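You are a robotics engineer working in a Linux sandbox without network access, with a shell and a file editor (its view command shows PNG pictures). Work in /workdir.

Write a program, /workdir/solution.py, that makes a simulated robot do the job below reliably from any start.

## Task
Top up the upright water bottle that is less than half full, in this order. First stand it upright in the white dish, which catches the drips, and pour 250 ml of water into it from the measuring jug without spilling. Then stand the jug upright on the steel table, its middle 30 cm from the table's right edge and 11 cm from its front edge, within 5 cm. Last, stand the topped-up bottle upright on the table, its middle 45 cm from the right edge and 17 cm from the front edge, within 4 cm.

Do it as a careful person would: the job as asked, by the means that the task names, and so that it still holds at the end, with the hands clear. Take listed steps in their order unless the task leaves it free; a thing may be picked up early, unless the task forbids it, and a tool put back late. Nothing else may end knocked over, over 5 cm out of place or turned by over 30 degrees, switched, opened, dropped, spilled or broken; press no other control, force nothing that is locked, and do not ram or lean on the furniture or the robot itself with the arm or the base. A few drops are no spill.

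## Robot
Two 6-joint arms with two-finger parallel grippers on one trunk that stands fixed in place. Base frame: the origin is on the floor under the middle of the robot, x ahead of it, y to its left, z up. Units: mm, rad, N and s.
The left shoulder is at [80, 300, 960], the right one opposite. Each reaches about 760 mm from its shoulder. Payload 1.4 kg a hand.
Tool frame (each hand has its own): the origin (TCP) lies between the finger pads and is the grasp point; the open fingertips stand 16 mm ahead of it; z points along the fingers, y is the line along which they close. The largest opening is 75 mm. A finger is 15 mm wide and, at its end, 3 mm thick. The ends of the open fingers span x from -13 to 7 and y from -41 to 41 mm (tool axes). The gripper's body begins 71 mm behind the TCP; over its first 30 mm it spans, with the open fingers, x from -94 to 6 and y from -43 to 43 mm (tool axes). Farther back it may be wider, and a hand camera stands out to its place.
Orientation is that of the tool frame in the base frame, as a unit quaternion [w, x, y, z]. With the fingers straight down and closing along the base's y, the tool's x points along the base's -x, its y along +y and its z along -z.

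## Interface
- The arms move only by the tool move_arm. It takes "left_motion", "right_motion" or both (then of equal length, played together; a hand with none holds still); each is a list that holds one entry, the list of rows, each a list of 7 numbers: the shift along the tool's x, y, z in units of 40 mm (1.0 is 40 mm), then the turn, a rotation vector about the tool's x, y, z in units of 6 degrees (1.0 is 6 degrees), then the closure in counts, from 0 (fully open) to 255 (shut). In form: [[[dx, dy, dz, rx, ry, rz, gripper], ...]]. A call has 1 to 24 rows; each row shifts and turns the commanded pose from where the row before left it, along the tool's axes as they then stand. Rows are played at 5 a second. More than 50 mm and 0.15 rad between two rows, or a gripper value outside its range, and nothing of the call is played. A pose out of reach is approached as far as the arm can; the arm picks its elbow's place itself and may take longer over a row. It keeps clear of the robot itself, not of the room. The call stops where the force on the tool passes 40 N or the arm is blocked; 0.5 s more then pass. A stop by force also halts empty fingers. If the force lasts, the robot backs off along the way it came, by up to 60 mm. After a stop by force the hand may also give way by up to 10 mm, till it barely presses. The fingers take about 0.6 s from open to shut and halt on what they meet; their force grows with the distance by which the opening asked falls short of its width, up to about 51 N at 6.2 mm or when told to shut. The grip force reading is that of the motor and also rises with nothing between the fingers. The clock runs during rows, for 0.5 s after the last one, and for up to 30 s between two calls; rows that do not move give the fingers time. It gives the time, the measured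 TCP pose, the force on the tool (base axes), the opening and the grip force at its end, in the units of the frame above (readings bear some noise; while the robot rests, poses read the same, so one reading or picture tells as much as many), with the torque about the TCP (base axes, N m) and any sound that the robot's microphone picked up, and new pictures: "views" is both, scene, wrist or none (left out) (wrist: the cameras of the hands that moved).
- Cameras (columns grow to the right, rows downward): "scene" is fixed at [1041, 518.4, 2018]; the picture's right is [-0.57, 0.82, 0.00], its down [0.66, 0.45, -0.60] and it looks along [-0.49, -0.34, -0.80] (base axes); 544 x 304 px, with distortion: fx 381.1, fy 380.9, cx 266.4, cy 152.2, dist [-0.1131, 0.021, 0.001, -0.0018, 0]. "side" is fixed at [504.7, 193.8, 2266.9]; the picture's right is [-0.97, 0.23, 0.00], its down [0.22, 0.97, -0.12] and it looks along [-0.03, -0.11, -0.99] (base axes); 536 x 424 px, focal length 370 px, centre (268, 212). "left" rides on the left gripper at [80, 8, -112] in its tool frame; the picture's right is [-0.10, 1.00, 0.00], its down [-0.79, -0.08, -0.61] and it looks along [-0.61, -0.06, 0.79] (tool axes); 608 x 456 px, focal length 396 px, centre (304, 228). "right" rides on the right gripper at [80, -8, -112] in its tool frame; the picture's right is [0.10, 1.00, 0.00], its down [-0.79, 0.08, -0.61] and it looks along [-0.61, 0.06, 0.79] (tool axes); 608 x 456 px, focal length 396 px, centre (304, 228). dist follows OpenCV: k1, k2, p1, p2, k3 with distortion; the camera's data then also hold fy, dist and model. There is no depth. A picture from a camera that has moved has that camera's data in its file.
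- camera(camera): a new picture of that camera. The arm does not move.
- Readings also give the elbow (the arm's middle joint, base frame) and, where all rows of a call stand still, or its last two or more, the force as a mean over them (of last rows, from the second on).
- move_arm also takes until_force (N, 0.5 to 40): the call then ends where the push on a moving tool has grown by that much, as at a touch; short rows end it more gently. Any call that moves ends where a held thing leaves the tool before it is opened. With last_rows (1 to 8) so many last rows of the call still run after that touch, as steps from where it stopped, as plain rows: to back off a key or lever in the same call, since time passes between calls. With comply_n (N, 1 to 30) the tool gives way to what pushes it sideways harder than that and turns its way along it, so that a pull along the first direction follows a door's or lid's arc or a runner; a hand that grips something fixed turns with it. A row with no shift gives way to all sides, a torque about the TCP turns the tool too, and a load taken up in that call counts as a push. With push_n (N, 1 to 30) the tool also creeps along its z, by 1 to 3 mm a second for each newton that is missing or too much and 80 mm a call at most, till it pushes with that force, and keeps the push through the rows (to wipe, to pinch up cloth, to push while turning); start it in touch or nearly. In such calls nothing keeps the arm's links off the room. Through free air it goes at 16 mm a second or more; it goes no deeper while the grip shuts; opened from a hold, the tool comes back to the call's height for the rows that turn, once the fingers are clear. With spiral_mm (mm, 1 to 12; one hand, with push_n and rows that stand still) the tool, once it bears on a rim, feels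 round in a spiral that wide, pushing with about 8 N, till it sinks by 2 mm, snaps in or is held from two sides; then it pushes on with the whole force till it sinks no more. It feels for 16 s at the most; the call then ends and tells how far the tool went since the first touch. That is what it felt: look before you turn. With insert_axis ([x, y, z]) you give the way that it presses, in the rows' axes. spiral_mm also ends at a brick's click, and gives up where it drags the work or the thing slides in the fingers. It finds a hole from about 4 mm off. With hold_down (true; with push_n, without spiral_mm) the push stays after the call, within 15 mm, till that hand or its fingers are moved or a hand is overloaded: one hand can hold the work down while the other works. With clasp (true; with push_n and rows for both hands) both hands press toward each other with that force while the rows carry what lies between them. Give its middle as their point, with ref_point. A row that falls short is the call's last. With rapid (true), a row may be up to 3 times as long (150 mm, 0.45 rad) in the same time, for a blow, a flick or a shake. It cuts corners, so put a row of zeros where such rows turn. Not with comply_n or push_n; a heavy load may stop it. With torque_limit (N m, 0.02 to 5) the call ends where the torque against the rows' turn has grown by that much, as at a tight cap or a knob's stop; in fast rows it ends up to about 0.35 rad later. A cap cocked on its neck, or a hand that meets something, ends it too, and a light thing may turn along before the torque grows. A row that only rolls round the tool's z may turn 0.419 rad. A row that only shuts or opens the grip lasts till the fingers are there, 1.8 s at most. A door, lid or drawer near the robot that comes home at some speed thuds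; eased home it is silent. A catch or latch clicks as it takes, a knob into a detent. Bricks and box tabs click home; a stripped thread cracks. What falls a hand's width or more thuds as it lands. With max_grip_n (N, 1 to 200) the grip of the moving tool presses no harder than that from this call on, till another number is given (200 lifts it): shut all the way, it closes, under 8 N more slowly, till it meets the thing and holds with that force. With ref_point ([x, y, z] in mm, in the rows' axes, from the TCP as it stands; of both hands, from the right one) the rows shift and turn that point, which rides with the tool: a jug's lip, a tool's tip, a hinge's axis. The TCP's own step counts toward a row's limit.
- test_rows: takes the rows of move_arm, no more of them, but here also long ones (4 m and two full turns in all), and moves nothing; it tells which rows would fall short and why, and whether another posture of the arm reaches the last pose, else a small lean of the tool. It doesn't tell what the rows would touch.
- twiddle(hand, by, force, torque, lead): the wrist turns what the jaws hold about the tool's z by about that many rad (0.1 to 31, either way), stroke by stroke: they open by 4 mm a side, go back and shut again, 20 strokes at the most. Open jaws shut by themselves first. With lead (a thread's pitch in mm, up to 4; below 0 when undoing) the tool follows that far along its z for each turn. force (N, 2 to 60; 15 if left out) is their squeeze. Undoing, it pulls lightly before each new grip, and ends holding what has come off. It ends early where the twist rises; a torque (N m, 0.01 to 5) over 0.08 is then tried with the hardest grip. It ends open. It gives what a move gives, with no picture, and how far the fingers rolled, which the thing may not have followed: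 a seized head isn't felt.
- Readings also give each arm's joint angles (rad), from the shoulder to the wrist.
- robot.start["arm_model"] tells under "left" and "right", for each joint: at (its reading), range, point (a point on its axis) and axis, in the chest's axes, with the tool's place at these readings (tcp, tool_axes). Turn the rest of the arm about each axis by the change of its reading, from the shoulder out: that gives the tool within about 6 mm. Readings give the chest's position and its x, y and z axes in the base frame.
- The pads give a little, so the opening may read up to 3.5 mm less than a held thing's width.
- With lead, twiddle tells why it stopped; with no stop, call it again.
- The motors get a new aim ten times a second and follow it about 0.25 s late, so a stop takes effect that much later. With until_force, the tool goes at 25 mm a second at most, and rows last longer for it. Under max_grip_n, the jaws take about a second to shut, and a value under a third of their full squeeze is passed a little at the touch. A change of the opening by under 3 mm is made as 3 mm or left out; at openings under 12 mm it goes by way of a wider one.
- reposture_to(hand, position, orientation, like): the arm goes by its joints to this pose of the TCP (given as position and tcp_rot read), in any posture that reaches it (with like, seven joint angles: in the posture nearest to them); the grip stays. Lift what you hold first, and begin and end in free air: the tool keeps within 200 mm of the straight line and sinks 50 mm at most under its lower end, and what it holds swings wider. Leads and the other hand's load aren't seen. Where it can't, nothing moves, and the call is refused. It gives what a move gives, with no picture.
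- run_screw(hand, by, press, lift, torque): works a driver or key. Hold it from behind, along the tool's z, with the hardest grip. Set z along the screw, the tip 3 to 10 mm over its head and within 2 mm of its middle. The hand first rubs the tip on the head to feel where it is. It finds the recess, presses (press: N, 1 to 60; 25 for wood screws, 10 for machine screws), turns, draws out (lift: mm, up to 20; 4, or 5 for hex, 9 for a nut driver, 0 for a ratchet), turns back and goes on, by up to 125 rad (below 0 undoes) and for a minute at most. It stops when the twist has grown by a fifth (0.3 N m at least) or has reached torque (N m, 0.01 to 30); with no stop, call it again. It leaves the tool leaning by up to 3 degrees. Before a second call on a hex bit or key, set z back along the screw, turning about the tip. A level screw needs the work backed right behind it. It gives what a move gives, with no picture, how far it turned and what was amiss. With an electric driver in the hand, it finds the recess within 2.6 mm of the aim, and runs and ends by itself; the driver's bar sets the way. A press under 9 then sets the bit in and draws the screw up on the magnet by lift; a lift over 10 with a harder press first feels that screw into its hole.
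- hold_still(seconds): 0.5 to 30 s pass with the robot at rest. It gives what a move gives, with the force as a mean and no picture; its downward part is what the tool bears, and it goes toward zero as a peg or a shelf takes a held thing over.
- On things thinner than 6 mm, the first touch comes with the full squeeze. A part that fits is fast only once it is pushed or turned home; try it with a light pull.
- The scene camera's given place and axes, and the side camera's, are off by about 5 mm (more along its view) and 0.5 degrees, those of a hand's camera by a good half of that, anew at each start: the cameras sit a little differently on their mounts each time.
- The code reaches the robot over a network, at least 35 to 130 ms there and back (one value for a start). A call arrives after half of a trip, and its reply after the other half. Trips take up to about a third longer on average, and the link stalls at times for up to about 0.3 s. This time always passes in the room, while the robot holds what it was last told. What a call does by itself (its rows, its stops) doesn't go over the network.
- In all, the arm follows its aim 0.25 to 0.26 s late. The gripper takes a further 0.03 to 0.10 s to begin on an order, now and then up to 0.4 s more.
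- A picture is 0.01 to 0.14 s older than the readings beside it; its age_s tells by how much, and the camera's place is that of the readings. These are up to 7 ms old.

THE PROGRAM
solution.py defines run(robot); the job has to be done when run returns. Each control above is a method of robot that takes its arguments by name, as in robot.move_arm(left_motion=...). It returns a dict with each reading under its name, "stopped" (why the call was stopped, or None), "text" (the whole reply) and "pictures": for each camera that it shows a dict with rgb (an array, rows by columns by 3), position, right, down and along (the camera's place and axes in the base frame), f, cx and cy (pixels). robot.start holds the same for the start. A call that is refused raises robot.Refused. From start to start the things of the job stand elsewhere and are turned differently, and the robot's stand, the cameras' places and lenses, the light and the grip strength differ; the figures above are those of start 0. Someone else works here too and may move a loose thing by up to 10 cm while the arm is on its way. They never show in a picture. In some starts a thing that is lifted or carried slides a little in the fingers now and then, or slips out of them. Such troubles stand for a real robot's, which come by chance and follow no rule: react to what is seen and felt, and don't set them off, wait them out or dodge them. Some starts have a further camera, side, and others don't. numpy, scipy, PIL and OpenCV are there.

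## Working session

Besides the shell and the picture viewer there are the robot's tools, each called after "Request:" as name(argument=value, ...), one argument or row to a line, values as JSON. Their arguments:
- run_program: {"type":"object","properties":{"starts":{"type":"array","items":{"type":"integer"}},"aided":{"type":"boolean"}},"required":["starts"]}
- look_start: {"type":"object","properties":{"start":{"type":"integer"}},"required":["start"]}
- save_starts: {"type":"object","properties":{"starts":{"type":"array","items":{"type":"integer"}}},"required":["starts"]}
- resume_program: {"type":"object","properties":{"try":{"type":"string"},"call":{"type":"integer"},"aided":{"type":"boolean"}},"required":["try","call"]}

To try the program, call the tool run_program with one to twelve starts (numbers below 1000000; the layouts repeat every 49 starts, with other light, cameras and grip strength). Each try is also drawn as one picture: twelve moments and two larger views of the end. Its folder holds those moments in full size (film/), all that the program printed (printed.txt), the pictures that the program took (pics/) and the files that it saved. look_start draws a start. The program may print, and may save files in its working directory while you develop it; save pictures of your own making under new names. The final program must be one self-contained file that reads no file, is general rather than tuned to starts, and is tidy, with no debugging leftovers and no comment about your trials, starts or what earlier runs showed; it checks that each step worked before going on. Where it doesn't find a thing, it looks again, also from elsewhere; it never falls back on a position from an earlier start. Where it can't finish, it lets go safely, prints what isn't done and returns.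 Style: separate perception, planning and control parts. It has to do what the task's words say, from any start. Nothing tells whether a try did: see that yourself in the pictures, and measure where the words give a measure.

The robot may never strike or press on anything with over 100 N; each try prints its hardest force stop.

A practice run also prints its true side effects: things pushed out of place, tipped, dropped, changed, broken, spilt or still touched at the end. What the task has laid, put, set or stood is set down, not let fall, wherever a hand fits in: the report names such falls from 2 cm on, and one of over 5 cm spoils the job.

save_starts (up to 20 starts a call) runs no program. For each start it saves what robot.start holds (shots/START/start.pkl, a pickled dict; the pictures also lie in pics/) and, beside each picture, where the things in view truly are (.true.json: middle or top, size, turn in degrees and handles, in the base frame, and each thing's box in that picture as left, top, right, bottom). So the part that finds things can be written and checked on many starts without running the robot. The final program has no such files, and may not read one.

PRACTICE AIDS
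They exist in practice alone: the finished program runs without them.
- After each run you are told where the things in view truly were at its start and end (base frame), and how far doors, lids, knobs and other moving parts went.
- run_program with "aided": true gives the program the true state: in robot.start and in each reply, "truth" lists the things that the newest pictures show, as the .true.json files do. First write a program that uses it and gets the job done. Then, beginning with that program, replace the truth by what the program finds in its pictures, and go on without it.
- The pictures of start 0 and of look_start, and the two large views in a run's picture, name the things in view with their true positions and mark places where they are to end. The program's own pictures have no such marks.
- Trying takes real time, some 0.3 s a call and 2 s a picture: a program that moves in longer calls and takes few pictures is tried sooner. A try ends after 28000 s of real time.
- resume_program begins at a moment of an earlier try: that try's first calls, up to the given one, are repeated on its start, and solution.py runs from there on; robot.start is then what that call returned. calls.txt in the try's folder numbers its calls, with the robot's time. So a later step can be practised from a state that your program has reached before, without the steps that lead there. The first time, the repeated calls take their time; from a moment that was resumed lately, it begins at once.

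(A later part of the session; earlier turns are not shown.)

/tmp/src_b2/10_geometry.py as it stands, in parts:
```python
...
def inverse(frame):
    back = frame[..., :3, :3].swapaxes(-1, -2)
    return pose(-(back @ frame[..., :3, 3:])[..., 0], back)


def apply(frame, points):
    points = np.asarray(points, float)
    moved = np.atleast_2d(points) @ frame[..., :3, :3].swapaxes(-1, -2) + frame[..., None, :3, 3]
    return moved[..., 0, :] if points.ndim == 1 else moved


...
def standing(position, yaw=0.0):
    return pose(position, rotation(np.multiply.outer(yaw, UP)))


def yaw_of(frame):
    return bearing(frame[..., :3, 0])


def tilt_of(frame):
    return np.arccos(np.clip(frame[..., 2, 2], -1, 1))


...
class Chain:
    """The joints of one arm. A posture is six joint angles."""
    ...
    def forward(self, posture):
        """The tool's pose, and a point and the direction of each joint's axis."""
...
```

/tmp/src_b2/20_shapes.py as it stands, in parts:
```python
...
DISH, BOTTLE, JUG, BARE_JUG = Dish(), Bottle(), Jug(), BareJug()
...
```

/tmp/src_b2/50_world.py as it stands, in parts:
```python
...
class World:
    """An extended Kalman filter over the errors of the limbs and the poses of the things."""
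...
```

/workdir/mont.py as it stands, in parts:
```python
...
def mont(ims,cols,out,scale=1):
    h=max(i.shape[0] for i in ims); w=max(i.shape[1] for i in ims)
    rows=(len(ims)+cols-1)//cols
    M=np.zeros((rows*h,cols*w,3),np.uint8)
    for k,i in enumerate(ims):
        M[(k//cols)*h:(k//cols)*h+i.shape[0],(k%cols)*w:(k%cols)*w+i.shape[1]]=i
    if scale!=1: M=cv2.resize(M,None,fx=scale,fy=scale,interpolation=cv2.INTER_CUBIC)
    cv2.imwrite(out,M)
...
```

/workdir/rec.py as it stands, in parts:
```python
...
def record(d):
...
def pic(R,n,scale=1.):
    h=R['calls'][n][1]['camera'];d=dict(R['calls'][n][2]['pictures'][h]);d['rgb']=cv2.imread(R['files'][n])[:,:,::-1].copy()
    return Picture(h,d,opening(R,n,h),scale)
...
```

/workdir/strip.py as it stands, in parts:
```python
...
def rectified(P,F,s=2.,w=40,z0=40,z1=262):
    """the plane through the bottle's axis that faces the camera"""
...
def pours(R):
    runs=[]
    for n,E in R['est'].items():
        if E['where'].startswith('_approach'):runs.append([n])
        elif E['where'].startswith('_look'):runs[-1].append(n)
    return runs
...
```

View /workdir/v/a.png

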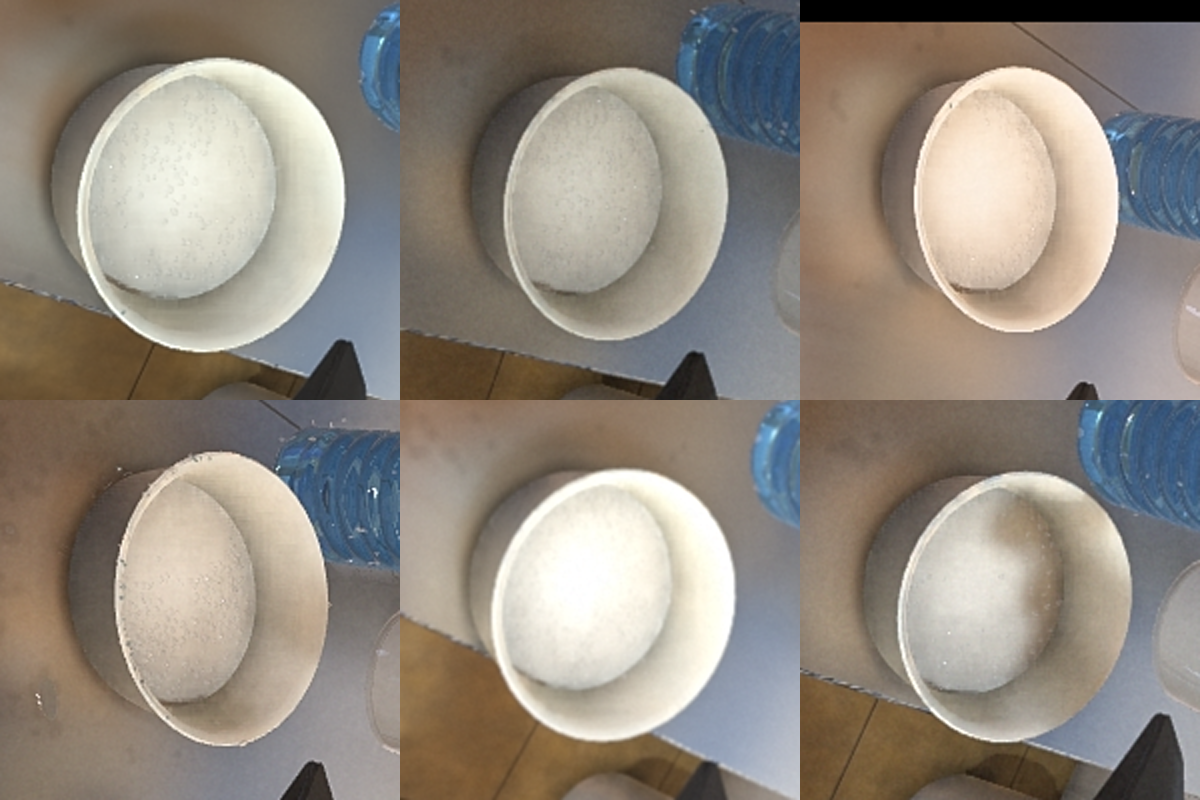

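```bash
cd /workdir; export OMP_NUM_THREADS=1 OPENBLAS_NUM_THREADS=1; cat > t52.py <<'E'
"zoom on the mouth during the stream"
from strip import *
ims=[]
for d in sys.argv[2:]:
    R=record('runs/'+d);ns=pours(R)[0];k=int(sys.argv[1])
    ns=[n for n in ns if R['est'][n]['level']>76];ns=[ns[i] for i in np.linspace(0,len(ns)-1,k).round().astype(int)]
    for n in ns:
        E=R['est'][n];F=inverse(E['cam'])@E['poses']['bottle'];im,to=rectified(pic(R,n),F,3.2,36,195,275)
        cv2.putText(im,f"{d[-7:]} {n} {np.degrees(tilt_of(E['poses']['jug'])):.0f}",(2,14),0,.45,(0,255,255),1,cv2.LINE_AA);ims.append(im)
mont(ims,k,'v/a.png',1)
E
timeout 200 python3 t52.py 8 019_start28 019_start35 019_start23 019_start21; grep "POUR tilt" runs/019_start28/log.txt | cut -c1-120
```

```text
121  161.6   991s    POUR tilt 28.0/28.4 dry 28 water 0 poured 0 lip [-6.1 -0.  21.6]
123  162.7  1003s    POUR tilt 29.7/29.5 dry 28 water 0 poured 0 lip [-6.2 -0.8 17.8]
125  163.7  1018s    POUR tilt 31.4/31.2 dry 28 water 0 poured 0 lip [-4.1  0.1 12. ]
127  164.7  1036s    POUR tilt 33.0/32.8 dry 28 water 0 poured 0 lip [-6.7 -0.1  8. ]
129  165.8  1062s    POUR tilt 34.6/34.6 dry 28 water 0 poured 0 lip [-4.5  0.1  9.8]
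131  166.9  1088s    POUR tilt 36.1/36.2 dry 28 water 0 poured 0 lip [-2.8  0.6 13.9]
133  167.9  1110s    POUR tilt 37.6/37.8 dry 28 water 0 poured 0 lip [-3.1  0.3 14.1]
135  168.9  1130s    POUR tilt 39.1/39.1 dry 28 water 0 poured 0 lip [-3.8 -0.1 13.6]
137  170.1  1154s    POUR tilt 40.5/40.4 dry 28 water 0 poured 0 lip [-3.6 -0.1 12.6]
139  171.2  1174s    POUR tilt 41.9/41.9 dry 28 water 0 poured 0 lip [-4.1  0.2 12.5]
141  172.2  1201s    POUR tilt 43.2/43.1 dry 28 water 0 poured 0 lip [-4.5  0.4 10.7]
143  173.2  1232s    POUR tilt 44.4/44.5 dry 28 water 0 poured 0 lip [-4.8  0.2  9.8]
145  174.3  1261s    POUR tilt 45.7/45.5 dry 28 water 0 poured 0 lip [-4.4 -0.4  9.6]
147  175.3  1294s    POUR tilt 46.9/47.1 dry 28 water 0 poured 0 lip [-2.5 -0.8 11.6]
149  176.3  1335s    POUR tilt 48.0/48.1 dry 28 water 0 poured 0 lip [-3.7  0.9 12. ]
151  177.4  1388s    POUR tilt 49.1/49.1 dry 28 water 0 poured 31 lip [-2.4  1.3 11.1]
153  178.7  1432s    POUR tilt 49.7/49.9 dry 28 water 513 poured 43 lip [-4.1 -0.2 10.5]
155  179.7  1474s    POUR tilt 50.1/50.2 dry 28 water 513 poured 46 lip [-4.6  0.4 10.5]
157  180.7  1513s    POUR tilt 51.0/51.0 dry 28 water 513 poured 60 lip [-4.8 -0.   8.6]
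159  181.8  1547s    POUR tilt 51.7/51.6 dry 28 water 513 poured 73 lip [-3.1  0.   9.5]
161  182.7  1577s    POUR tilt 52.3/52.2 dry 28 water 513 poured 92 lip [-3.8 -0.3  8.2]
163  183.8  1610s    POUR tilt 52.8/52.5 dry 28 water 513 poured 95 lip [-3.5  0.   7.9]
165  184.9  1641s    POUR tilt 53.5/53.7 dry 28 water 513 poured 107 lip [-2.7 -0.3 10.7]
167  185.8  1670s    POUR tilt 54.4/54.7 dry 28 water 513 poured 123 lip [-2.7  0.7 10. ]
169  186.8  1704s    POUR tilt 55.0/55.1 dry 28 water 513 poured 138 lip [-3.2  0.9  9.1]
171  187.8  1745s    POUR tilt 55.5/55.5 dry 28 water 513 poured 153 lip [-4.5  0.4  7.5]
173  188.8  1782s    POUR tilt 56.0/55.9 dry 28 water 513 poured 164 lip [-3.4 -0.2  9.7]
175  189.9  1822s    POUR tilt 56.7/56.6 dry 28 water 513 poured 182 lip [-4.1  0.   9.3]
177  190.9  1860s    POUR tilt 57.3/57.7 dry 28 water 513 poured 190 lip [-3.9 -0.2  8.7]
179  191.9  1898s    POUR tilt 57.9/57.7 dry 28 water 513 poured 200 lip [-3.6 -0.3  9. ]
181  192.9  1934s    POUR tilt 58.4/58.6 dry 28 water 513 poured 242 lip [-3.9  0.7  8.3]
185  195.5  2022s    POUR tilt 51.4/51.3 dry 55 water 513 poured 280 lip [-3.1 -5.2  9.1]
187  196.5  2045s    POUR tilt 51.4/51.5 dry 55 water 513 poured 310 lip [-3.7 -2.6  7.3]
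```

View /workdir/v/a.png

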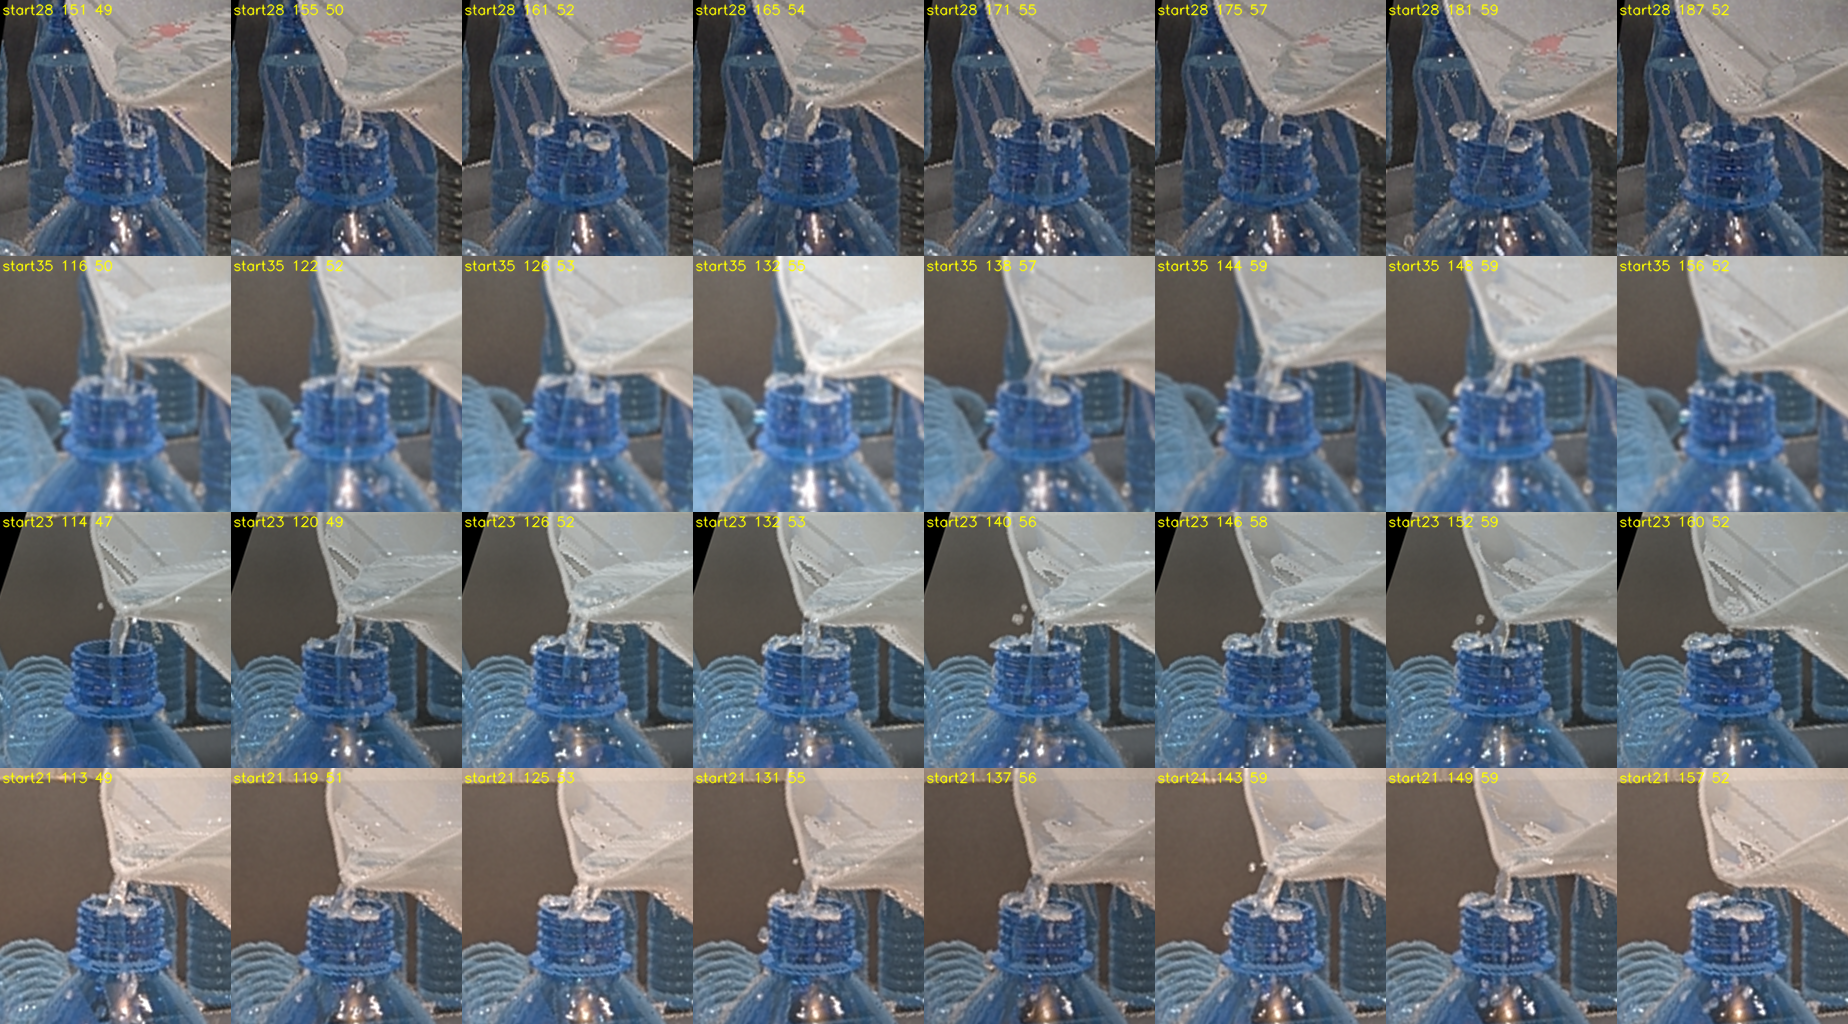

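```bash
cd /workdir; for s in 28 35 14 5 50 21 23; do echo $s; grep -v "   fit \|  pic " runs/019_start$s/log.txt | grep -B3 -A6 "_PAUSE" | cut -c1-170; done
```

```text
28
179  191.9  1898s    POUR tilt 57.9/57.7 dry 28 water 513 poured 200 lip [-3.6 -0.3  9. ]
180  191.9  1926s   r rep move<lead<_aim<_stream miss[-1. -0.  1.] dq[ 0.   0.  -0.4  0.4  0.1 -0.2] w9.6 g50.0 F[-0. -1. -3.] W5.3 lead58 
181  192.9  1934s    POUR tilt 58.4/58.6 dry 28 water 513 poured 242 lip [-3.9  0.7  8.3]
181  192.9  1934s _PAUSE
182  192.9  1963s   r rep move<lead<_aim<_pause miss[ 1.  7. 10.] dq[ 1.3  1.3 -2.4 -0.5  1.8 -3.9] w9.6 g49.9 F[ 1.  1. -4.] W4.9 lead54 
183  193.8  1993s   r rep move<lead<_aim<_pause miss[4. 1. 1.] dq[ 0.2  1.2 -1.6 -0.2  0.7 -0.1] w9.6 g49.5 F[ 4.  1. -2.] W4.9 lead54 
184  194.7  2017s   r rep move<lead<_aim<_pause miss[3. 0. 1.] dq[ 0.1  0.7 -0.8 -0.5  0.6  0.2] w9.6 g50.1 F[9. 1. 2.] W4.9 lead54 
185  195.5  2022s    POUR tilt 51.4/51.3 dry 55 water 513 poured 280 lip [-3.1 -5.2  9.1]
186  195.5  2039s   r rep move<lead<_aim<_pause miss[ 2.  0. -3.] dq[-0.   0.2  0.6 -1.   0.1 -0. ] w9.6 g49.9 F[ 2.  0. -5.] W4.6 lead49 
187  196.5  2045s    POUR tilt 51.4/51.5 dry 55 water 513 poured 310 lip [-3.7 -2.6  7.3]
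35
148  138.3  1621s    POUR tilt 59.0/58.8 dry 28 water 489 poured 228 lip [-3.8 -0.9 11.4]
149  138.3  1645s   r rep move<lead<_aim<_stream miss[-0. -0.  2.] dq[ 0.1 -0.  -0.1 -0.4  0.4  0. ] w9.7 g52.6 F[ -6.  -5. -10.] W5.1 lead49 
150  139.3  1652s    POUR tilt 59.0/58.9 dry 28 water 489 poured 267 lip [-3.7 -1.2 10.4]
150  139.3  1652s _PAUSE
151  139.3  1683s   r rep move<lead<_aim<_pause miss[-2. 10. 11.] dq[ 1.9  0.7 -1.1 -1.4  2.1 -4. ] w9.7 g53.3 F[-0.  0. -4.] W4.7 lead45 
152  140.2  1705s   r rep move<lead<_aim<_pause miss[2. 3. 3.] dq[ 0.3  0.6 -0.7 -0.5  0.3 -0.6] w9.7 g53.0 F[ 2.  1. -2.] W4.7 lead45 
153  141.1  1723s   r rep move<lead<_aim<_pause miss[2. 3. 1.] dq[ 0.2  0.6 -0.3 -0.9  0.3  0.1] w9.7 g52.9 F[ 1.  0. -4.] W4.7 lead44 
154  141.9  1729s    POUR tilt 52.0/51.7 dry 56 water 489 poured 290 lip [-1.2 -4.8  9.7]
155  141.9  1746s   r rep move<lead<_aim<_pause miss[ 2.  2. -0.] dq[ 0.1  0.5 -0.  -1.1  0.3  0.2] w9.7 g53.0 F[ 5.  2. -1.] W4.5 lead42 
156  142.8  1755s    POUR tilt 52.0/51.7 dry 56 water 489 poured 311 lip [-2.  -4.7  9.7]
14
154  154.8  1794s    POUR tilt 58.6/58.6 dry 28 water 504 poured 236 lip [-4.2 -1.  10.2]
155  154.8  1824s   r rep move<lead<_aim<_stream miss[-0. -0.  2.] dq[ 0.  -0.1 -0.  -0.3  0.2 -0. ] w9.6 g51.2 F[-1. -1. -5.] W5.0 lead50 
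156  155.8  1831s    POUR tilt 58.6/58.6 dry 28 water 504 poured 245 lip [-3.8 -0.9 10. ]
156  155.8  1831s _PAUSE
157  155.8  1860s   r rep move<lead<_aim<_pause miss[-1.  9. 13.] dq[ 1.5  0.8 -2.1 -0.5  1.7 -3.8] w9.6 g51.4 F[6. 6. 2.] W4.9 lead50 
158  156.8  1878s   r rep move<lead<_aim<_pause miss[3. 3. 2.] dq[ 0.2  0.8 -1.1 -0.2  0.3  0.1] w9.6 g51.3 F[5. 3. 0.] W4.9 lead50 
159  157.7  1892s   r rep move<lead<_aim<_pause miss[2. 3. 2.] dq[ 0.2  0.5 -0.4 -1.   0.3  0.1] w9.6 g51.5 F[-0.  1. -4.] W4.9 lead49 
160  158.5  1897s    POUR tilt 51.6/51.4 dry 56 water 504 poured 245 lip [-1.1 -4.5 10.8]
161  158.5  1911s   r rep move<lead<_aim<_pause miss[ 2.  1. -0.] dq[ 0.1  0.4  0.1 -1.1  0.4  0.2] w9.6 g50.8 F[-0.  0. -6.] W4.9 lead48 
162  159.5  1919s    POUR tilt 51.6/51.3 dry 56 water 504 poured 247 lip [-2.1 -4.8 10.2]
5
180  179.2  1924s    POUR tilt 60.0/59.8 dry 28 water 479 poured 231 lip [-4.4 -0.7  9.7]
181  179.2  1950s   r rep move<lead<_aim<_stream miss[-1.  1.  2.] dq[ 0.2 -0.  -0.1 -0.2  0.3  0.1] w9.6 g56.8 F[-1. -1. -6.] W5.0 lead52 
182  180.1  1958s    POUR tilt 60.0/59.9 dry 28 water 479 poured 275 lip [-2.5 -0.3  9.7]
182  180.1  1958s _PAUSE
183  180.1  1986s   r rep move<lead<_aim<_pause miss[-2.  8. 11.] dq[ 1.6  0.8 -1.7 -0.6  1.9 -4.1] w9.6 g56.6 F[-1. -0. -4.] W4.6 lead48 
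184  181.1  2006s   r rep move<lead<_aim<_pause miss[3. 3. 2.] dq[ 0.2  0.7 -0.6 -0.8  0.3 -0.3] w9.6 g57.1 F[8. 4. 2.] W4.6 lead48 
185  181.8  2018s   r rep move<lead<_aim<_pause miss[3. 1. 1.] dq[ 0.1  0.7 -0.4 -0.9  0.4  0. ] w9.6 g56.8 F[6. 3. 1.] W4.6 lead47 
186  182.6  2022s    POUR tilt 53.0/52.7 dry 57 water 479 poured 285 lip [-2.4 -5.9  8.7]
187  182.6  2036s   r rep move<lead<_aim<_pause miss[ 3.  2. -1.] dq[ 0.1  0.5 -0.  -1.1  0.   0.3] w9.6 g56.9 F[6. 2. 0.] W4.5 lead46 
188  183.5  2043s    POUR tilt 53.0/52.7 dry 57 water 479 poured 289 lip [-1.9 -4.7  8.6]
50
168  176.7  1779s    POUR tilt 58.2/58.2 dry 28 water 501 poured 222 lip [-3.8 -1.3  9.9]
169  176.7  1809s   r rep move<lead<_aim<_stream miss[0. 0. 3.] dq[ 0.1  0.1 -0.4 -0.3  0.1 -0.1] w9.8 g54.9 F[ 3.  1. -0.] W5.1 lead57 
170  177.7  1815s    POUR tilt 58.4/58.4 dry 28 water 501 poured 267 lip [-3.3 -1.2 11.3]
170  177.7  1815s _PAUSE
171  177.7  1849s   r rep move<lead<_aim<_pause miss[ 0.  8. 11.] dq[ 1.4  1.1 -2.  -1.1  1.8 -4. ] w9.8 g54.9 F[12.  6.  4.] W4.7 lead51 
172  178.7  1871s   r rep move<lead<_aim<_pause miss[4. 3. 2.] dq[ 0.3  1.1 -1.1 -1.   0.8 -0.1] w9.8 g54.9 F[ 0. -0. -5.] W4.7 lead51 
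173  179.5  1886s   r rep move<lead<_aim<_pause miss[3. 1. 1.] dq[ 0.2  0.6 -0.2 -1.3  0.6  0. ] w9.8 g55.0 F[ 6.  4. -0.] W4.7 lead51 
174  180.3  1893s    POUR tilt 51.4/51.3 dry 55 water 501 poured 298 lip [-2.7 -5.4 10. ]
175  180.3  1913s   r rep move<lead<_aim<_pause miss[ 3.  1. -1.] dq[-0.   0.6 -0.2 -0.9  0.1  0.3] w9.8 g55.5 F[ 3.  2. -3.] W4.4 lead47 
176  181.2  1921s    POUR tilt 51.4/51.0 dry 55 water 501 poured 292 lip [-2.6 -4.8 10. ]
21
149  132.4  1509s    POUR tilt 58.8/58.9 dry 28 water 504 poured 239 lip [-4.3 -1.2 11.2]
150  132.4  1526s   r rep move<lead<_aim<_stream miss[-0. -1.  3.] dq[ 0.   0.  -0.3 -0.2  0.3 -0.1] w9.6 g58.3 F[ 5.  2. -0.] W5.0 lead49 
151  133.3  1531s    POUR tilt 58.8/58.9 dry 28 water 504 poured 247 lip [-4.6 -1.1 10.9]
151  133.3  1531s _PAUSE
152  133.3  1546s   r rep move<lead<_aim<_pause miss[-1. 11.  9.] dq[ 1.8  0.8 -1.2 -1.2  1.9 -3.6] w9.6 g58.0 F[7. 3. 2.] W4.9 lead48 
153  134.2  1559s   r rep move<lead<_aim<_pause miss[3. 3. 1.] dq[ 0.3  0.7 -0.3 -1.2  0.6 -0.1] w9.6 g57.7 F[7. 3. 0.] W4.9 lead48 
154  135.0  1571s   r rep move<lead<_aim<_pause miss[ 3.  2. -0.] dq[ 0.2  0.7 -0.3 -1.   0.2  0.3] w9.6 g57.5 F[ 5.  3. -2.] W4.9 lead48 
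155  135.8  1576s    POUR tilt 51.8/51.3 dry 56 water 504 poured 250 lip [-0.7 -6.   9.4]
156  135.8  1587s   r rep move<lead<_aim<_pause miss[ 2.  2. -1.] dq[ 0.2  0.5 -0.1 -0.9  0.2  0.3] w9.6 g57.9 F[ 6.  3. -1.] W4.8 lead48 
157  136.8  1592s    POUR tilt 51.8/51.5 dry 56 water 504 poured 250 lip [-1.3 -4.1  9.3]
23
152  153.2  1642s    POUR tilt 58.9/58.7 dry 28 water 486 poured 231 lip [-2.9 -0.4 10.4]
153  153.2  1673s   r rep move<lead<_aim<_stream miss[0. 0. 1.] dq[-0.   0.  -0.1 -0.2 -0.1 -0.2] w9.6 g53.1 F[-1. -2. -3.] W5.0 lead53 
154  154.2  1680s    POUR tilt 58.9/59.0 dry 28 water 486 poured 242 lip [-3.6 -0.6  9.6]
154  154.2  1680s _PAUSE
155  154.2  1711s   r rep move<lead<_aim<_pause miss[-2. 10. 13.] dq[ 1.7  1.1 -2.4 -0.4  2.2 -4. ] w9.6 g52.9 F[ 4.  3. -0.] W4.9 lead52 
156  155.1  1737s   r rep move<lead<_aim<_pause miss[ 3.  4. -0.] dq[ 0.3  1.2 -1.4 -0.   0.4 -0.2] w9.6 g52.8 F[-4. -2. -9.] W4.9 lead52 
157  155.9  1753s   r rep move<lead<_aim<_pause miss[ 2.  3. -0.] dq[ 0.2  0.8 -0.7 -0.4  0.3 -0.1] w9.6 g52.6 F[ 6.  4. -0.] W4.9 lead52 
158  156.8  1758s    POUR tilt 51.9/51.8 dry 56 water 486 poured 245 lip [-0.7 -5.4 10.3]
159  156.8  1774s   r rep move<lead<_aim<_pause miss[ 3.  2. -1.] dq[ 0.1  0.6 -0.3 -0.7  0.   0. ] w9.6 g53.1 F[ 7.  4. -1.] W4.9 lead52 
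160  157.7  1779s    POUR tilt 51.9/51.9 dry 56 water 486 poured 247 lip [-2.1 -3.7  8.7]
```

```bash
cd /workdir; cat runs/019_start6/log.txt | sed 's/ dq\[[^]]*\]//' | sed -n '/TURN_JUG/,$p' | cut -c1-230 | head -120
```

```text
 54   83.2   288s TURN_JUG
 55   83.2   312s   l 15 travel<go<watch<take miss[-2. -1.  4.] w75.1 g0.1 F[ 2. -0.  1.] W0.0 lead0 
 56   88.6   334s   r 18 travel<go<take<turn_jug miss[-1. -3.  1.] w42.2 g0.1 F[-9. -4. -4.] W0.0 lead0 
 57   92.8   336s      fit jug 0.32 sh0.96 su1.3
 57   92.8   336s   pic l look<_make_sure<take<turn_jug dish[584.  -8. 890.] err[-7.  2. -0.] bottle[583.  -9. 894.] err[-6.  1. -0.] jug[ 678. -214.  890.] err[-9.  6. -0.] dyaw1 lv73.0
 58   92.8   342s   pic r glance<_make_sure<take<turn_jug dish[584.  -8. 890.] err[-7.  2. -0.] bottle[583.  -9. 894.] err[-6.  1. -0.] jug[ 678. -214.  890.] err[-9.  6. -0.] dyaw1 lv73.0
 59   92.8   356s   r 5 move<take<turn_jug<g miss[2. 0. 5.] w42.2 g0.0 F[ 3. -1.  2.] W0.0 lead2 
 60   95.4   358s      fit jug 0.24 sh0.65 su0.7
 60   95.4   359s   pic l look<_make_sure<take<turn_jug dish[585.  -8. 890.] err[-6.  2. -0.] bottle[583.  -9. 894.] err[-6.  1. -0.] jug[ 678. -214.  890.] err[-9.  6. -0.] dyaw1 lv73.0
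 61   95.4   368s   pic r glance<_make_sure<take<turn_jug dish[585.  -8. 890.] err[-6.  2. -0.] bottle[583.  -9. 894.] err[-6.  1. -0.] jug[ 678. -214.  890.] err[-9.  6. -0.] dyaw1 lv73.0
 62   95.4   377s   r 1 move<take<turn_jug<g miss[ 1.  0. -1.] w42.2 g0.0 F[ 0. -1.  2.] W0.0 lead5 
 63   97.4   391s   r 5 take<turn_jug<g<attempt miss[ 3. -2.  2.] w8.1 g59.2 F[3. 1. 2.] W0.0 lead5 
 64   99.2   400s   r 2 turn_jug<g<attempt<run miss[ 3. -2.  2.] w8.1 g59.3 F[12.  3.  2.] W1.5 lead11 
 65  100.2   447s   r 24 move<lead<turn_jug<g miss[-2.  7.  1.] w6.7 g59.2 F[-8.  7. -5.] W1.5 lead6 
 66  105.6   456s   r 1 let_go<turn_jug<g<attempt miss[-2.  7.  1.] w6.7 g59.2 F[-5.  6. -3.] W0.0 lead0 
 67  106.4   479s   r 2 let_go<turn_jug<g<attempt miss[-2.  9.  3.] w41.4 g0.1 F[1. 0. 1.] W0.0 lead0 
 68  108.4   491s   r 5 move<let_go<turn_jug<g miss[-1.  2.  3.] w41.4 g0.0 F[-6.  4. -4.] W0.0 lead0 
 69  110.0   494s      fit jug 0.27 sh0.42 su1.4
 69  110.0   494s   pic l look<turn_jug<g<attempt dish[585.  -9. 890.] err[-6.  1. -0.] bottle[584. -10. 894.] err[-5.  0. -0.] jug[ 592. -205.  890.] err[-8.  0. -0.] dyaw14 lv73.0
 69  110.0   494s TAKE_JUG
 70  110.0   512s   l 5 travel<go<watch<take miss[ 2. -1. -6.] w75.1 g0.1 F[ 8. -5.  7.] W0.0 lead0 
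 71  112.7   553s   r 24 travel<go<take<take_jug miss[ -6.  -1. -11.] w41.4 g0.0 F[-0. -0.  2.] W0.0 lead0 
 72  118.6   564s   r 3 travel<go<take<take_jug miss[ 1. -1.  5.] w41.4 g0.1 F[1. 0. 2.] W0.0 lead0 
 73  119.8   566s      fit jug 0.37 sh0.84 su0.8
 73  119.8   566s   pic l look<_make_sure<take<take_jug dish[585.  -9. 890.] err[-6.  1. -0.] bottle[584. -10. 894.] err[-5.  0. -0.] jug[ 592. -206.  890.] err[-8.  0. -0.] dyaw2 lv73.0
 74  119.8   571s   pic r glance<_make_sure<take<take_jug dish[585.  -9. 890.] err[-6.  1. -0.] bottle[584. -10. 894.] err[-5.  0. -0.] jug[ 592. -206.  890.] err[-8.  0. -0.] dyaw2 lv73.0
 74  119.8   571s RAISED Setback("the right hand can't get there") move<take<take_jug<g
 74  119.8   571s FREE_HANDS
 75  119.8   576s   r 1 free<attempt<<genexpr><free_hands miss[-0. -0. -2.] w41.4 g0.0 F[1. 0. 1.] W0.0 lead3 
 76  121.3   584s   r 2 let_go<free<attempt<<genexpr> miss[-0. -0. -2.] w41.4 g0.1 F[-0.  0.  1.] W0.0 lead3 
 76  122.2   584s TURN_JUG
 77  122.2   602s   l 5 travel<go<watch<take miss[-2.  3.  5.] w75.1 g0.2 F[-4.  0. -1.] W0.0 lead0 
 78  124.5   622s   r 10 travel<go<take<turn_jug miss[-3.  1. -0.] w41.4 g0.0 F[-11.  -5.  -5.] W0.0 lead0 
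 79  127.5   624s      fit jug 0.19 sh0.35 su1.7
 79  127.5   624s   pic l look<_make_sure<take<turn_jug dish[585.  -9. 890.] err[-6.  1. -0.] bottle[584. -10. 894.] err[-5.  0. -0.] jug[ 592. -205.  890.] err[-8.  0. -0.] dyaw2 lv73.0
 80  127.5   630s      fit jug 0.42 sh0.30 su1.4
 80  127.5   630s   pic r glance<_make_sure<take<turn_jug dish[585.  -9. 890.] err[-6.  1. -0.] bottle[584. -10. 894.] err[-5. -0. -0.] jug[ 592. -204.  890.] err[-8.  2. -0.] dyaw2 lv73.0
 81  127.5   645s   r 5 move<take<turn_jug<g miss[ 3. -0. -6.] w41.4 g0.0 F[6. 4. 2.] W0.0 lead2 
 82  130.0   647s   pic l look<_make_sure<take<turn_jug dish[585.  -9. 890.] err[-6.  1. -0.] bottle[584. -10. 894.] err[-5. -0. -0.] jug[ 592. -204.  890.] err[-8.  2. -0.] dyaw2 lv73.0
 83  130.0   656s   pic r glance<_make_sure<take<turn_jug dish[585.  -9. 890.] err[-6.  1. -0.] bottle[584. -10. 894.] err[-5. -0. -0.] jug?[ 592. -204.  890.] err[-8.  2. -0.] dyaw2 lv73.0
 83  130.0   656s RAISED Setback('the jug is not where it was') _make_sure<take<turn_jug<g
 83  130.0   656s FREE_HANDS
 84  130.0   663s   r 1 free<attempt<<genexpr><free_hands miss[ 0.  0. -0.] w41.4 g0.1 F[-5. -1. -1.] W0.0 lead2 
 85  131.9   671s   r 2 let_go<free<attempt<<genexpr> miss[ 0.  0. -0.] w41.4 g0.0 F[-4. -1. -2.] W0.0 lead2 
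 86  132.8   682s   r 5 move<let_go<free<attempt miss[ 1. -0.  3.] w41.4 g0.0 F[ 1.  0. -1.] W0.0 lead2 
 86  134.4   682s FIND_THINGS
 87  134.4   711s   r 14 travel<go<view<seek miss[ 3. -2. -2.] w74.7 g0.1 F[ 4. -0.  2.] W0.0 lead0 
 88  138.4   713s      fit jug 0.47 sh0.96 su1.5
 88  138.4   713s      fit table 0.57 sh0.22 su1.6
 88  138.4   713s   pic r look<seek<find_things<g dish[586. -10. 890.] err[-5.  0. -0.] bottle[584. -10. 894.] err[-5. -0. -0.] jug[ 594. -203.  890.] err[-7.  3.  0.] dyaw2 lv73.0
 88  138.4   713s TURN_JUG
 89  138.4   751s   r 14 travel<go<take<turn_jug miss[-2. -2.  1.] w41.4 g0.1 F[-4. -3. -2.] W0.0 lead0 
 90  143.4   754s      fit jug 0.15 sh0.38 su0.9
 90  143.4   754s   pic l look<_make_sure<take<turn_jug dish[586. -10. 890.] err[-5.  0. -0.] bottle[584. -10. 894.] err[-5. -0. -0.] jug[ 594. -203.  890.] err[-6.  3.  0.] dyaw1 lv73.0
 91  143.4   760s      fit jug 0.40 sh0.30 su0.9
 91  143.4   760s   pic r glance<_make_sure<take<turn_jug dish[586. -10. 890.] err[-5.  0. -0.] bottle[584. -10. 894.] err[-4. -0. -0.] jug[ 594. -203.  890.] err[-6.  3.  0.] dyaw1 lv73.0
 92  143.4   775s   r 5 move<take<turn_jug<g miss[ 3.  0. -9.] w41.4 g0.2 F[6. 3. 2.] W0.0 lead2 
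 93  145.9   778s   pic l look<_make_sure<take<turn_jug dish[586. -10. 890.] err[-5.  0. -0.] bottle[584. -10. 894.] err[-4. -0. -0.] jug[ 594. -203.  890.] err[-6.  3.  0.] dyaw1 lv73.0
 94  145.9   785s   pic r glance<_make_sure<take<turn_jug dish[586. -10. 890.] err[-5.  0. -0.] bottle[584. -10. 894.] err[-4. -0. -0.] jug?[ 594. -203.  890.] err[-6.  3.  0.] dyaw1 lv73.0
 94  145.9   785s RAISED Setback('the jug is not where it was') _make_sure<take<turn_jug<g
 94  145.9   785s FREE_HANDS
 95  145.9   795s   r 2 free<attempt<<genexpr><free_hands miss[ 1.  0. -0.] w41.4 g0.1 F[ 1. -0.  0.] W0.0 lead2 
 96  147.8   800s   r 2 let_go<free<attempt<<genexpr> miss[1. 0. 0.] w41.4 g0.0 F[1. 0. 1.] W0.0 lead2 
 97  148.8   813s   r 5 move<let_go<free<attempt miss[ 1. -0.  0.] w41.4 g0.0 F[-12.  -6.  -6.] W0.0 lead3 
 97  150.4   813s FIND_THINGS
 98  150.4   848s   r 18 travel<go<view<seek miss[ 3.  1. -4.] w74.7 g0.0 F[5. 3. 5.] W0.0 lead0 
 99  155.1   850s      fit dish 0.31 sh0.60 su0.9
 99  155.1   851s      fit jug 0.54 sh0.95 su2.0
 99  155.1   851s      fit table 0.51 sh0.23 su0.3
 99  155.1   851s   pic r look<seek<find_things<g dish[586.  -9. 890.] err[-5.  1. -0.] bottle[585. -10. 894.] err[-4.  0.  0.] jug[ 595. -205.  890.] err[-5.  1. -0.] dyaw1 lv73.0
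 99  155.1   851s FREE_HANDS
 99  155.1   851s EXTRA
100  155.1   880s   r 12 travel<go<view<run miss[-0. -1.  1.] w74.7 g0.1 F[-2. -4. -1.] W0.0 lead0 
101  159.1   884s      fit jug 0.40 sh0.93 su1.1
101  159.1   884s      fit table 0.42 sh0.14 su1.0
101  159.1   884s   pic r look<run<<module><_run_code dish[586.  -9. 890.] err[-5.  1. -0.] bottle[585. -10. 894.] err[-4.  0.  0.] jug[ 596. -205.  890.] err[-4.  1. -0.] dyaw1 lv73.0
101  159.1   884s END
```

```bash
cd /workdir; export OMP_NUM_THREADS=1 OPENBLAS_NUM_THREADS=1; cat > t53.py <<'E'
"lip motion and command-minus-reading at the end of the stream"
from strip import *
for d in sys.argv[1:]:
    R=record('runs/'+d);ns=pours(R)[0];ch=World(R['start']).limbs['right'].chain
    last=[n for n in ns if '_stream' in R['est'][n]['where']][-1];E=R['est'][last]
    q=lambda n:np.array(R['calls'][n][2]['right_joint angles'])[Chain.JOINTS]
    T0=ch.forward(q(last-1))[0];J=inverse(T0)@E['poses']['jug'];az=yaw_of(E['poses']['jug']);m=apply(E['poses']['bottle'],BOTTLE.MOUTH)
    print(d,'q',np.degrees(q(last-1)).round())
    for n in list(range(last-7,last+11)):
        c=R['calls'][n]
        if c[0]!='reposture_to':continue
        F=ch.forward(q(n))[0]@J;cmd=np.array(c[1]['like'])[Chain.JOINTS]
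        print('  ',n,'*' if n==last+1 else ' ','lip',(standing((0,0,0),-az)[:3,:3]@(apply(F,JUG.LIP)-m)).round(1),'tilt %.1f'%np.degrees(tilt_of(F)),'q',np.degrees(q(n)-q(last-1)).round(1),'cmd-q',np.degrees(cmd-q(n)).round(1))
E
timeout 200 python3 t53.py 019_start28 019_start21 019_start5 019_start23
```

```text
019_start28 q [ 20.  28.  52.  12. 112. -53.]
   174   lip [-3.5 -0.2  9.4] tilt 56.6 q [-0.7 -0.5  1.3 -0.7 -0.9  2. ] cmd-q [ 0.3 -1.5 -2.5 -6.9  0.7 -0.7]
   176   lip [-3.3 -0.4  8.1] tilt 57.6 q [-0.3 -0.2  0.7 -0.5 -0.4  1. ] cmd-q [ 0.1 -1.6 -2.4 -6.5  0.4 -0.3]
   178   lip [-3.  -0.4  8.1] tilt 57.6 q [-0.2 -0.2  0.7 -0.5 -0.3  1. ] cmd-q [ 0.2 -1.5 -2.4 -6.4  0.4 -0.7]
   180   lip [-3.9  0.7  8.3] tilt 58.6 q [0. 0. 0. 0. 0. 0.] cmd-q [ 0.2 -1.5 -2.  -6.7  0.3 -0.5]
   182 * lip [-1.8 -4.3 10. ] tilt 55.3 q [-1.   0.1  0.8 -0.9 -1.4  3.4] cmd-q [ 0.1 -2.2 -1.1 -5.7  0.2 -0. ]
   183   lip [-1.2 -5.7 10. ] tilt 51.7 q [-2.1  0.   1.6 -0.6 -2.5  7.2] cmd-q [-0.  -2.6 -0.4 -6.  -0.3 -0. ]
   184   lip [-1.7 -4.5 10.6] tilt 51.4 q [-2.2 -0.5  2.4 -0.9 -2.6  7.4] cmd-q [-0.  -2.7 -0.4 -5.6 -0.6 -0.2]
   186   lip [-2.3 -1.9  8. ] tilt 51.6 q [-2.4 -0.9  3.2 -1.  -3.3  7.2] cmd-q [ 0.  -2.4 -1.4 -4.3 -0.3 -0.1]
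   188   lip [-2.5 -0.5  8.8] tilt 47.9 q [-3.6 -1.5  4.5 -0.4 -4.7 11. ] cmd-q [ 0.  -2.6 -0.7 -4.8 -0.7  0.3]
   189   lip [-2.5 -0.3  8. ] tilt 43.6 q [-5.  -2.   6.4 -0.5 -6.4 15.4] cmd-q [ 0.2 -2.7 -0.4 -5.3 -0.7  0.1]
   190   lip [-13.6   2.7   1.2] tilt 43.8 q [-6.7 -2.1  7.1 -0.2 -9.1 15. ] cmd-q [-0.3 -3.2 -0.3 -6.3 -0.5 -0. ]
   191   lip [-32.9   3.8  -1.6] tilt 43.8 q [ -9.2  -2.2   7.6  -0.2 -11.8  14.7] cmd-q [ 0.  -3.2 -0.6 -6.5 -0.  -0. ]
019_start21 q [ 25.  10.  75.   4. 111. -53.]
   144   lip [-4.2 -0.9 10. ] tilt 59.0 q [ 0.   0.1 -0.1  0.2 -0.2 -0.1] cmd-q [ 0.2 -1.5 -2.  -6.7  0.6 -0.6]
   146   lip [-4.4 -1.4 11.2] tilt 58.8 q [ 0.   0.1 -0.2  0.2  0.   0.1] cmd-q [ 0.2 -1.5 -1.6 -6.5  0.3 -0.6]
   148   lip [-4.2 -1.4 11.3] tilt 58.9 q [ 0.   0.1 -0.2  0.1 -0.1  0. ] cmd-q [ 0.2 -1.5 -1.3 -6.4  0.2 -0.5]
   150   lip [-4.5 -1.2 10.9] tilt 58.9 q [0. 0. 0. 0. 0. 0.] cmd-q [ 0.2 -1.5 -1.2 -6.  -0.  -0.4]
   152 * lip [ 1.9 -3.2 10.5] tilt 55.4 q [-0.9  0.   1.1 -0.6 -1.8  3.6] cmd-q [-0.2 -1.9 -1.1 -5.1  0.  -0.2]
   153   lip [ 0.6 -5.2 10.5] tilt 52.1 q [-2.4 -0.1  2.  -0.7 -3.1  7.2] cmd-q [-0.1 -2.2 -1.  -4.9 -0.4  0. ]
   154   lip [ 0.9 -4.5 10. ] tilt 51.7 q [-2.6 -0.1  2.  -0.4 -3.5  7.5] cmd-q [-0.1 -2.5 -0.9 -4.6 -0.3 -0.3]
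   156   lip [ 0.2 -2.4 10.3] tilt 51.9 q [-2.6 -0.4  2.1  0.  -3.4  7.4] cmd-q [-0.2 -2.6 -1.  -4.2 -0.4 -0.5]
   158   lip [-1.9  1.  10. ] tilt 48.3 q [-4.3 -1.1  3.3  0.9 -5.3 11.1] cmd-q [-0.1 -2.7 -0.7 -4.8 -0.6 -0. ]
   159   lip [-0.1  4.1 10.7] tilt 44.6 q [-5.8 -1.6  4.6  1.2 -7.8 14.8] cmd-q [-0.  -2.5 -0.7 -5.4 -0.1  0.4]
   160   lip [-18.    4.9   5.4] tilt 44.6 q [ -8.4  -1.7   5.3   1.4 -10.2  14.7] cmd-q [-0.  -2.6 -1.  -6.1 -0.3  0.1]
   161   lip [-33.6   5.1   4.4] tilt 44.6 q [-10.8  -1.7   5.4   1.4 -12.5  14.5] cmd-q [-0.3 -2.6 -1.1 -6.2 -0.6 -0.1]
019_start5 q [ 27.  18.  66.   8. 115. -52.]
   175   lip [-3.8  0.1  8.2] tilt 58.9 q [-0.6 -0.1  0.3  0.3 -0.8  1.1] cmd-q [ 0.2 -1.4 -2.1 -7.1  0.5 -1. ]
   177   lip [-4.3 -0.6  7.5] tilt 59.7 q [-0.4  0.   0.3 -0.1 -0.5  0.3] cmd-q [ 0.2 -1.4 -2.1 -6.6  0.4 -0.5]
   179   lip [-4.6 -0.7  9.7] tilt 59.8 q [-0.3  0.   0.   0.  -0.4  0.1] cmd-q [ 0.3 -1.4 -1.9 -6.7  0.5 -0.9]
   181   lip [-2.5 -0.3  9.7] tilt 59.9 q [0. 0. 0. 0. 0. 0.] cmd-q [ 0.  -1.3 -1.8 -6.3  0.1 -0.9]
   183 * lip [-1.  -2.1 10.6] tilt 57.1 q [-1.1  0.   0.3  0.2 -1.6  3. ] cmd-q [-0.2 -1.7 -1.  -5.8 -0.  -0. ]
   184   lip [-0.1 -4.6 10.2] tilt 53.5 q [-2.4 -0.1  1.4  0.  -3.2  6.8] cmd-q [-0.1 -1.9 -1.  -5.1 -0.1 -0. ]
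   185   lip [-1.5 -5.2  9.9] tilt 53.1 q [-2.6 -0.1  1.5  0.  -3.2  7.1] cmd-q [-0.1 -2.2 -0.9 -4.6 -0.3 -0.2]
   187   lip [-1.  -3.9 10. ] tilt 53.1 q [-2.7 -0.2  1.5  0.2 -3.6  7.1] cmd-q [-0.1 -2.4 -1.1 -3.9 -0.1 -0.6]
   189   lip [-1.6 -1.5  8.8] tilt 49.6 q [-4.  -0.8  2.8  1.1 -5.1 10.8] cmd-q [-0.2 -2.6 -0.8 -4.3 -0.6 -0. ]
   190   lip [-2.2  0.9  9.6] tilt 45.8 q [-5.6 -1.3  3.8  1.9 -7.4 14.7] cmd-q [ 0.1 -2.5 -0.5 -5.3 -0.2  0.2]
   191   lip [-17.9   3.5   1.6] tilt 45.9 q [ -7.9  -1.6   5.1   1.9 -10.1  14.3] cmd-q [-0.1 -2.7 -1.1 -5.9 -0.1  0.2]
   192   lip [-35.3   3.1  -0.5] tilt 45.9 q [-10.3  -1.6   5.4   1.7 -12.4  14. ] cmd-q [-0.1 -2.7 -1.4 -5.9 -0.2  0.1]
019_start23 q [ 33.  27.  54.  17. 113. -57.]
   147   lip [-4.8 -0.7  9. ] tilt 58.5 q [-0.2 -0.1  0.3  0.1  0.   0.6] cmd-q [ 0.3 -1.3 -2.6 -6.8  0.4 -0.6]
   149   lip [-2.8 -0.5 10.5] tilt 58.7 q [ 0.  -0.1  0.1  0.   0.   0.4] cmd-q [ 0.2 -1.2 -2.4 -6.5  0.5 -0.7]
   151   lip [-3.  -0.5 10.5] tilt 58.7 q [ 0.  -0.1  0.1  0.   0.1  0.4] cmd-q [ 0.2 -1.1 -2.4 -6.3  0.5 -0.8]
   153   lip [-3.6 -0.6  9.6] tilt 59.0 q [0. 0. 0. 0. 0. 0.] cmd-q [ 0.2 -1.2 -2.2 -6.   0.5 -0.5]
   155 * lip [-0.9 -3.  13.4] tilt 55.7 q [-0.6 -0.1  0.4  0.  -0.8  3.4] cmd-q [-0.3 -1.7 -1.2 -5.8 -0.1 -0. ]
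   156   lip [-3.1 -5.3  9.5] tilt 52.0 q [-2.   0.   1.4  0.3 -2.5  7.2] cmd-q [-0.1 -2.3 -0.8 -6.1 -0.   0.1]
   157   lip [-3.8 -4.7  9.8] tilt 51.8 q [-2.1 -0.4  2.1 -0.1 -2.6  7.3] cmd-q [-0.1 -2.5 -0.8 -5.7 -0.1  0.1]
   159   lip [-5.3 -3.3  8.4] tilt 51.8 q [-2.3 -0.7  2.6  0.  -2.8  7.3] cmd-q [-0.1 -2.8 -0.9 -5.2  0.   0. ]
   161   lip [-6.9 -1.3  9.1] tilt 49.2 q [-3.1 -1.8  4.7 -0.3 -3.6 10. ] cmd-q [-0.2 -2.4 -1.5 -4.9 -0.4  0.2]
   162   lip [-6.7 -0.8 10.1] tilt 46.3 q [-3.9 -2.2  5.7 -0.2 -4.9 12.8] cmd-q [-0.2 -2.5 -1.3 -5.3 -0.3  0.2]
   163   lip [-8.4 -1.1 11.1] tilt 43.7 q [-4.8 -2.4  6.5 -0.1 -6.2 15.4] cmd-q [-0.1 -2.6 -0.8 -5.7 -0.4  0.5]
   164   lip [-23.5  -0.3   8.9] tilt 43.0 q [-7.1 -2.5  6.9  0.1 -8.9 15.5] cmd-q [-0.1 -2.9 -0.7 -6.3 -0.1 -0. ]
```

```bash
cd /workdir; export OMP_NUM_THREADS=1 OPENBLAS_NUM_THREADS=1; timeout 200 python3 rec.py 019_start6 4 57 58 60 61 69 73 74 79 80 82 83 93
```

```text
(no output)
```

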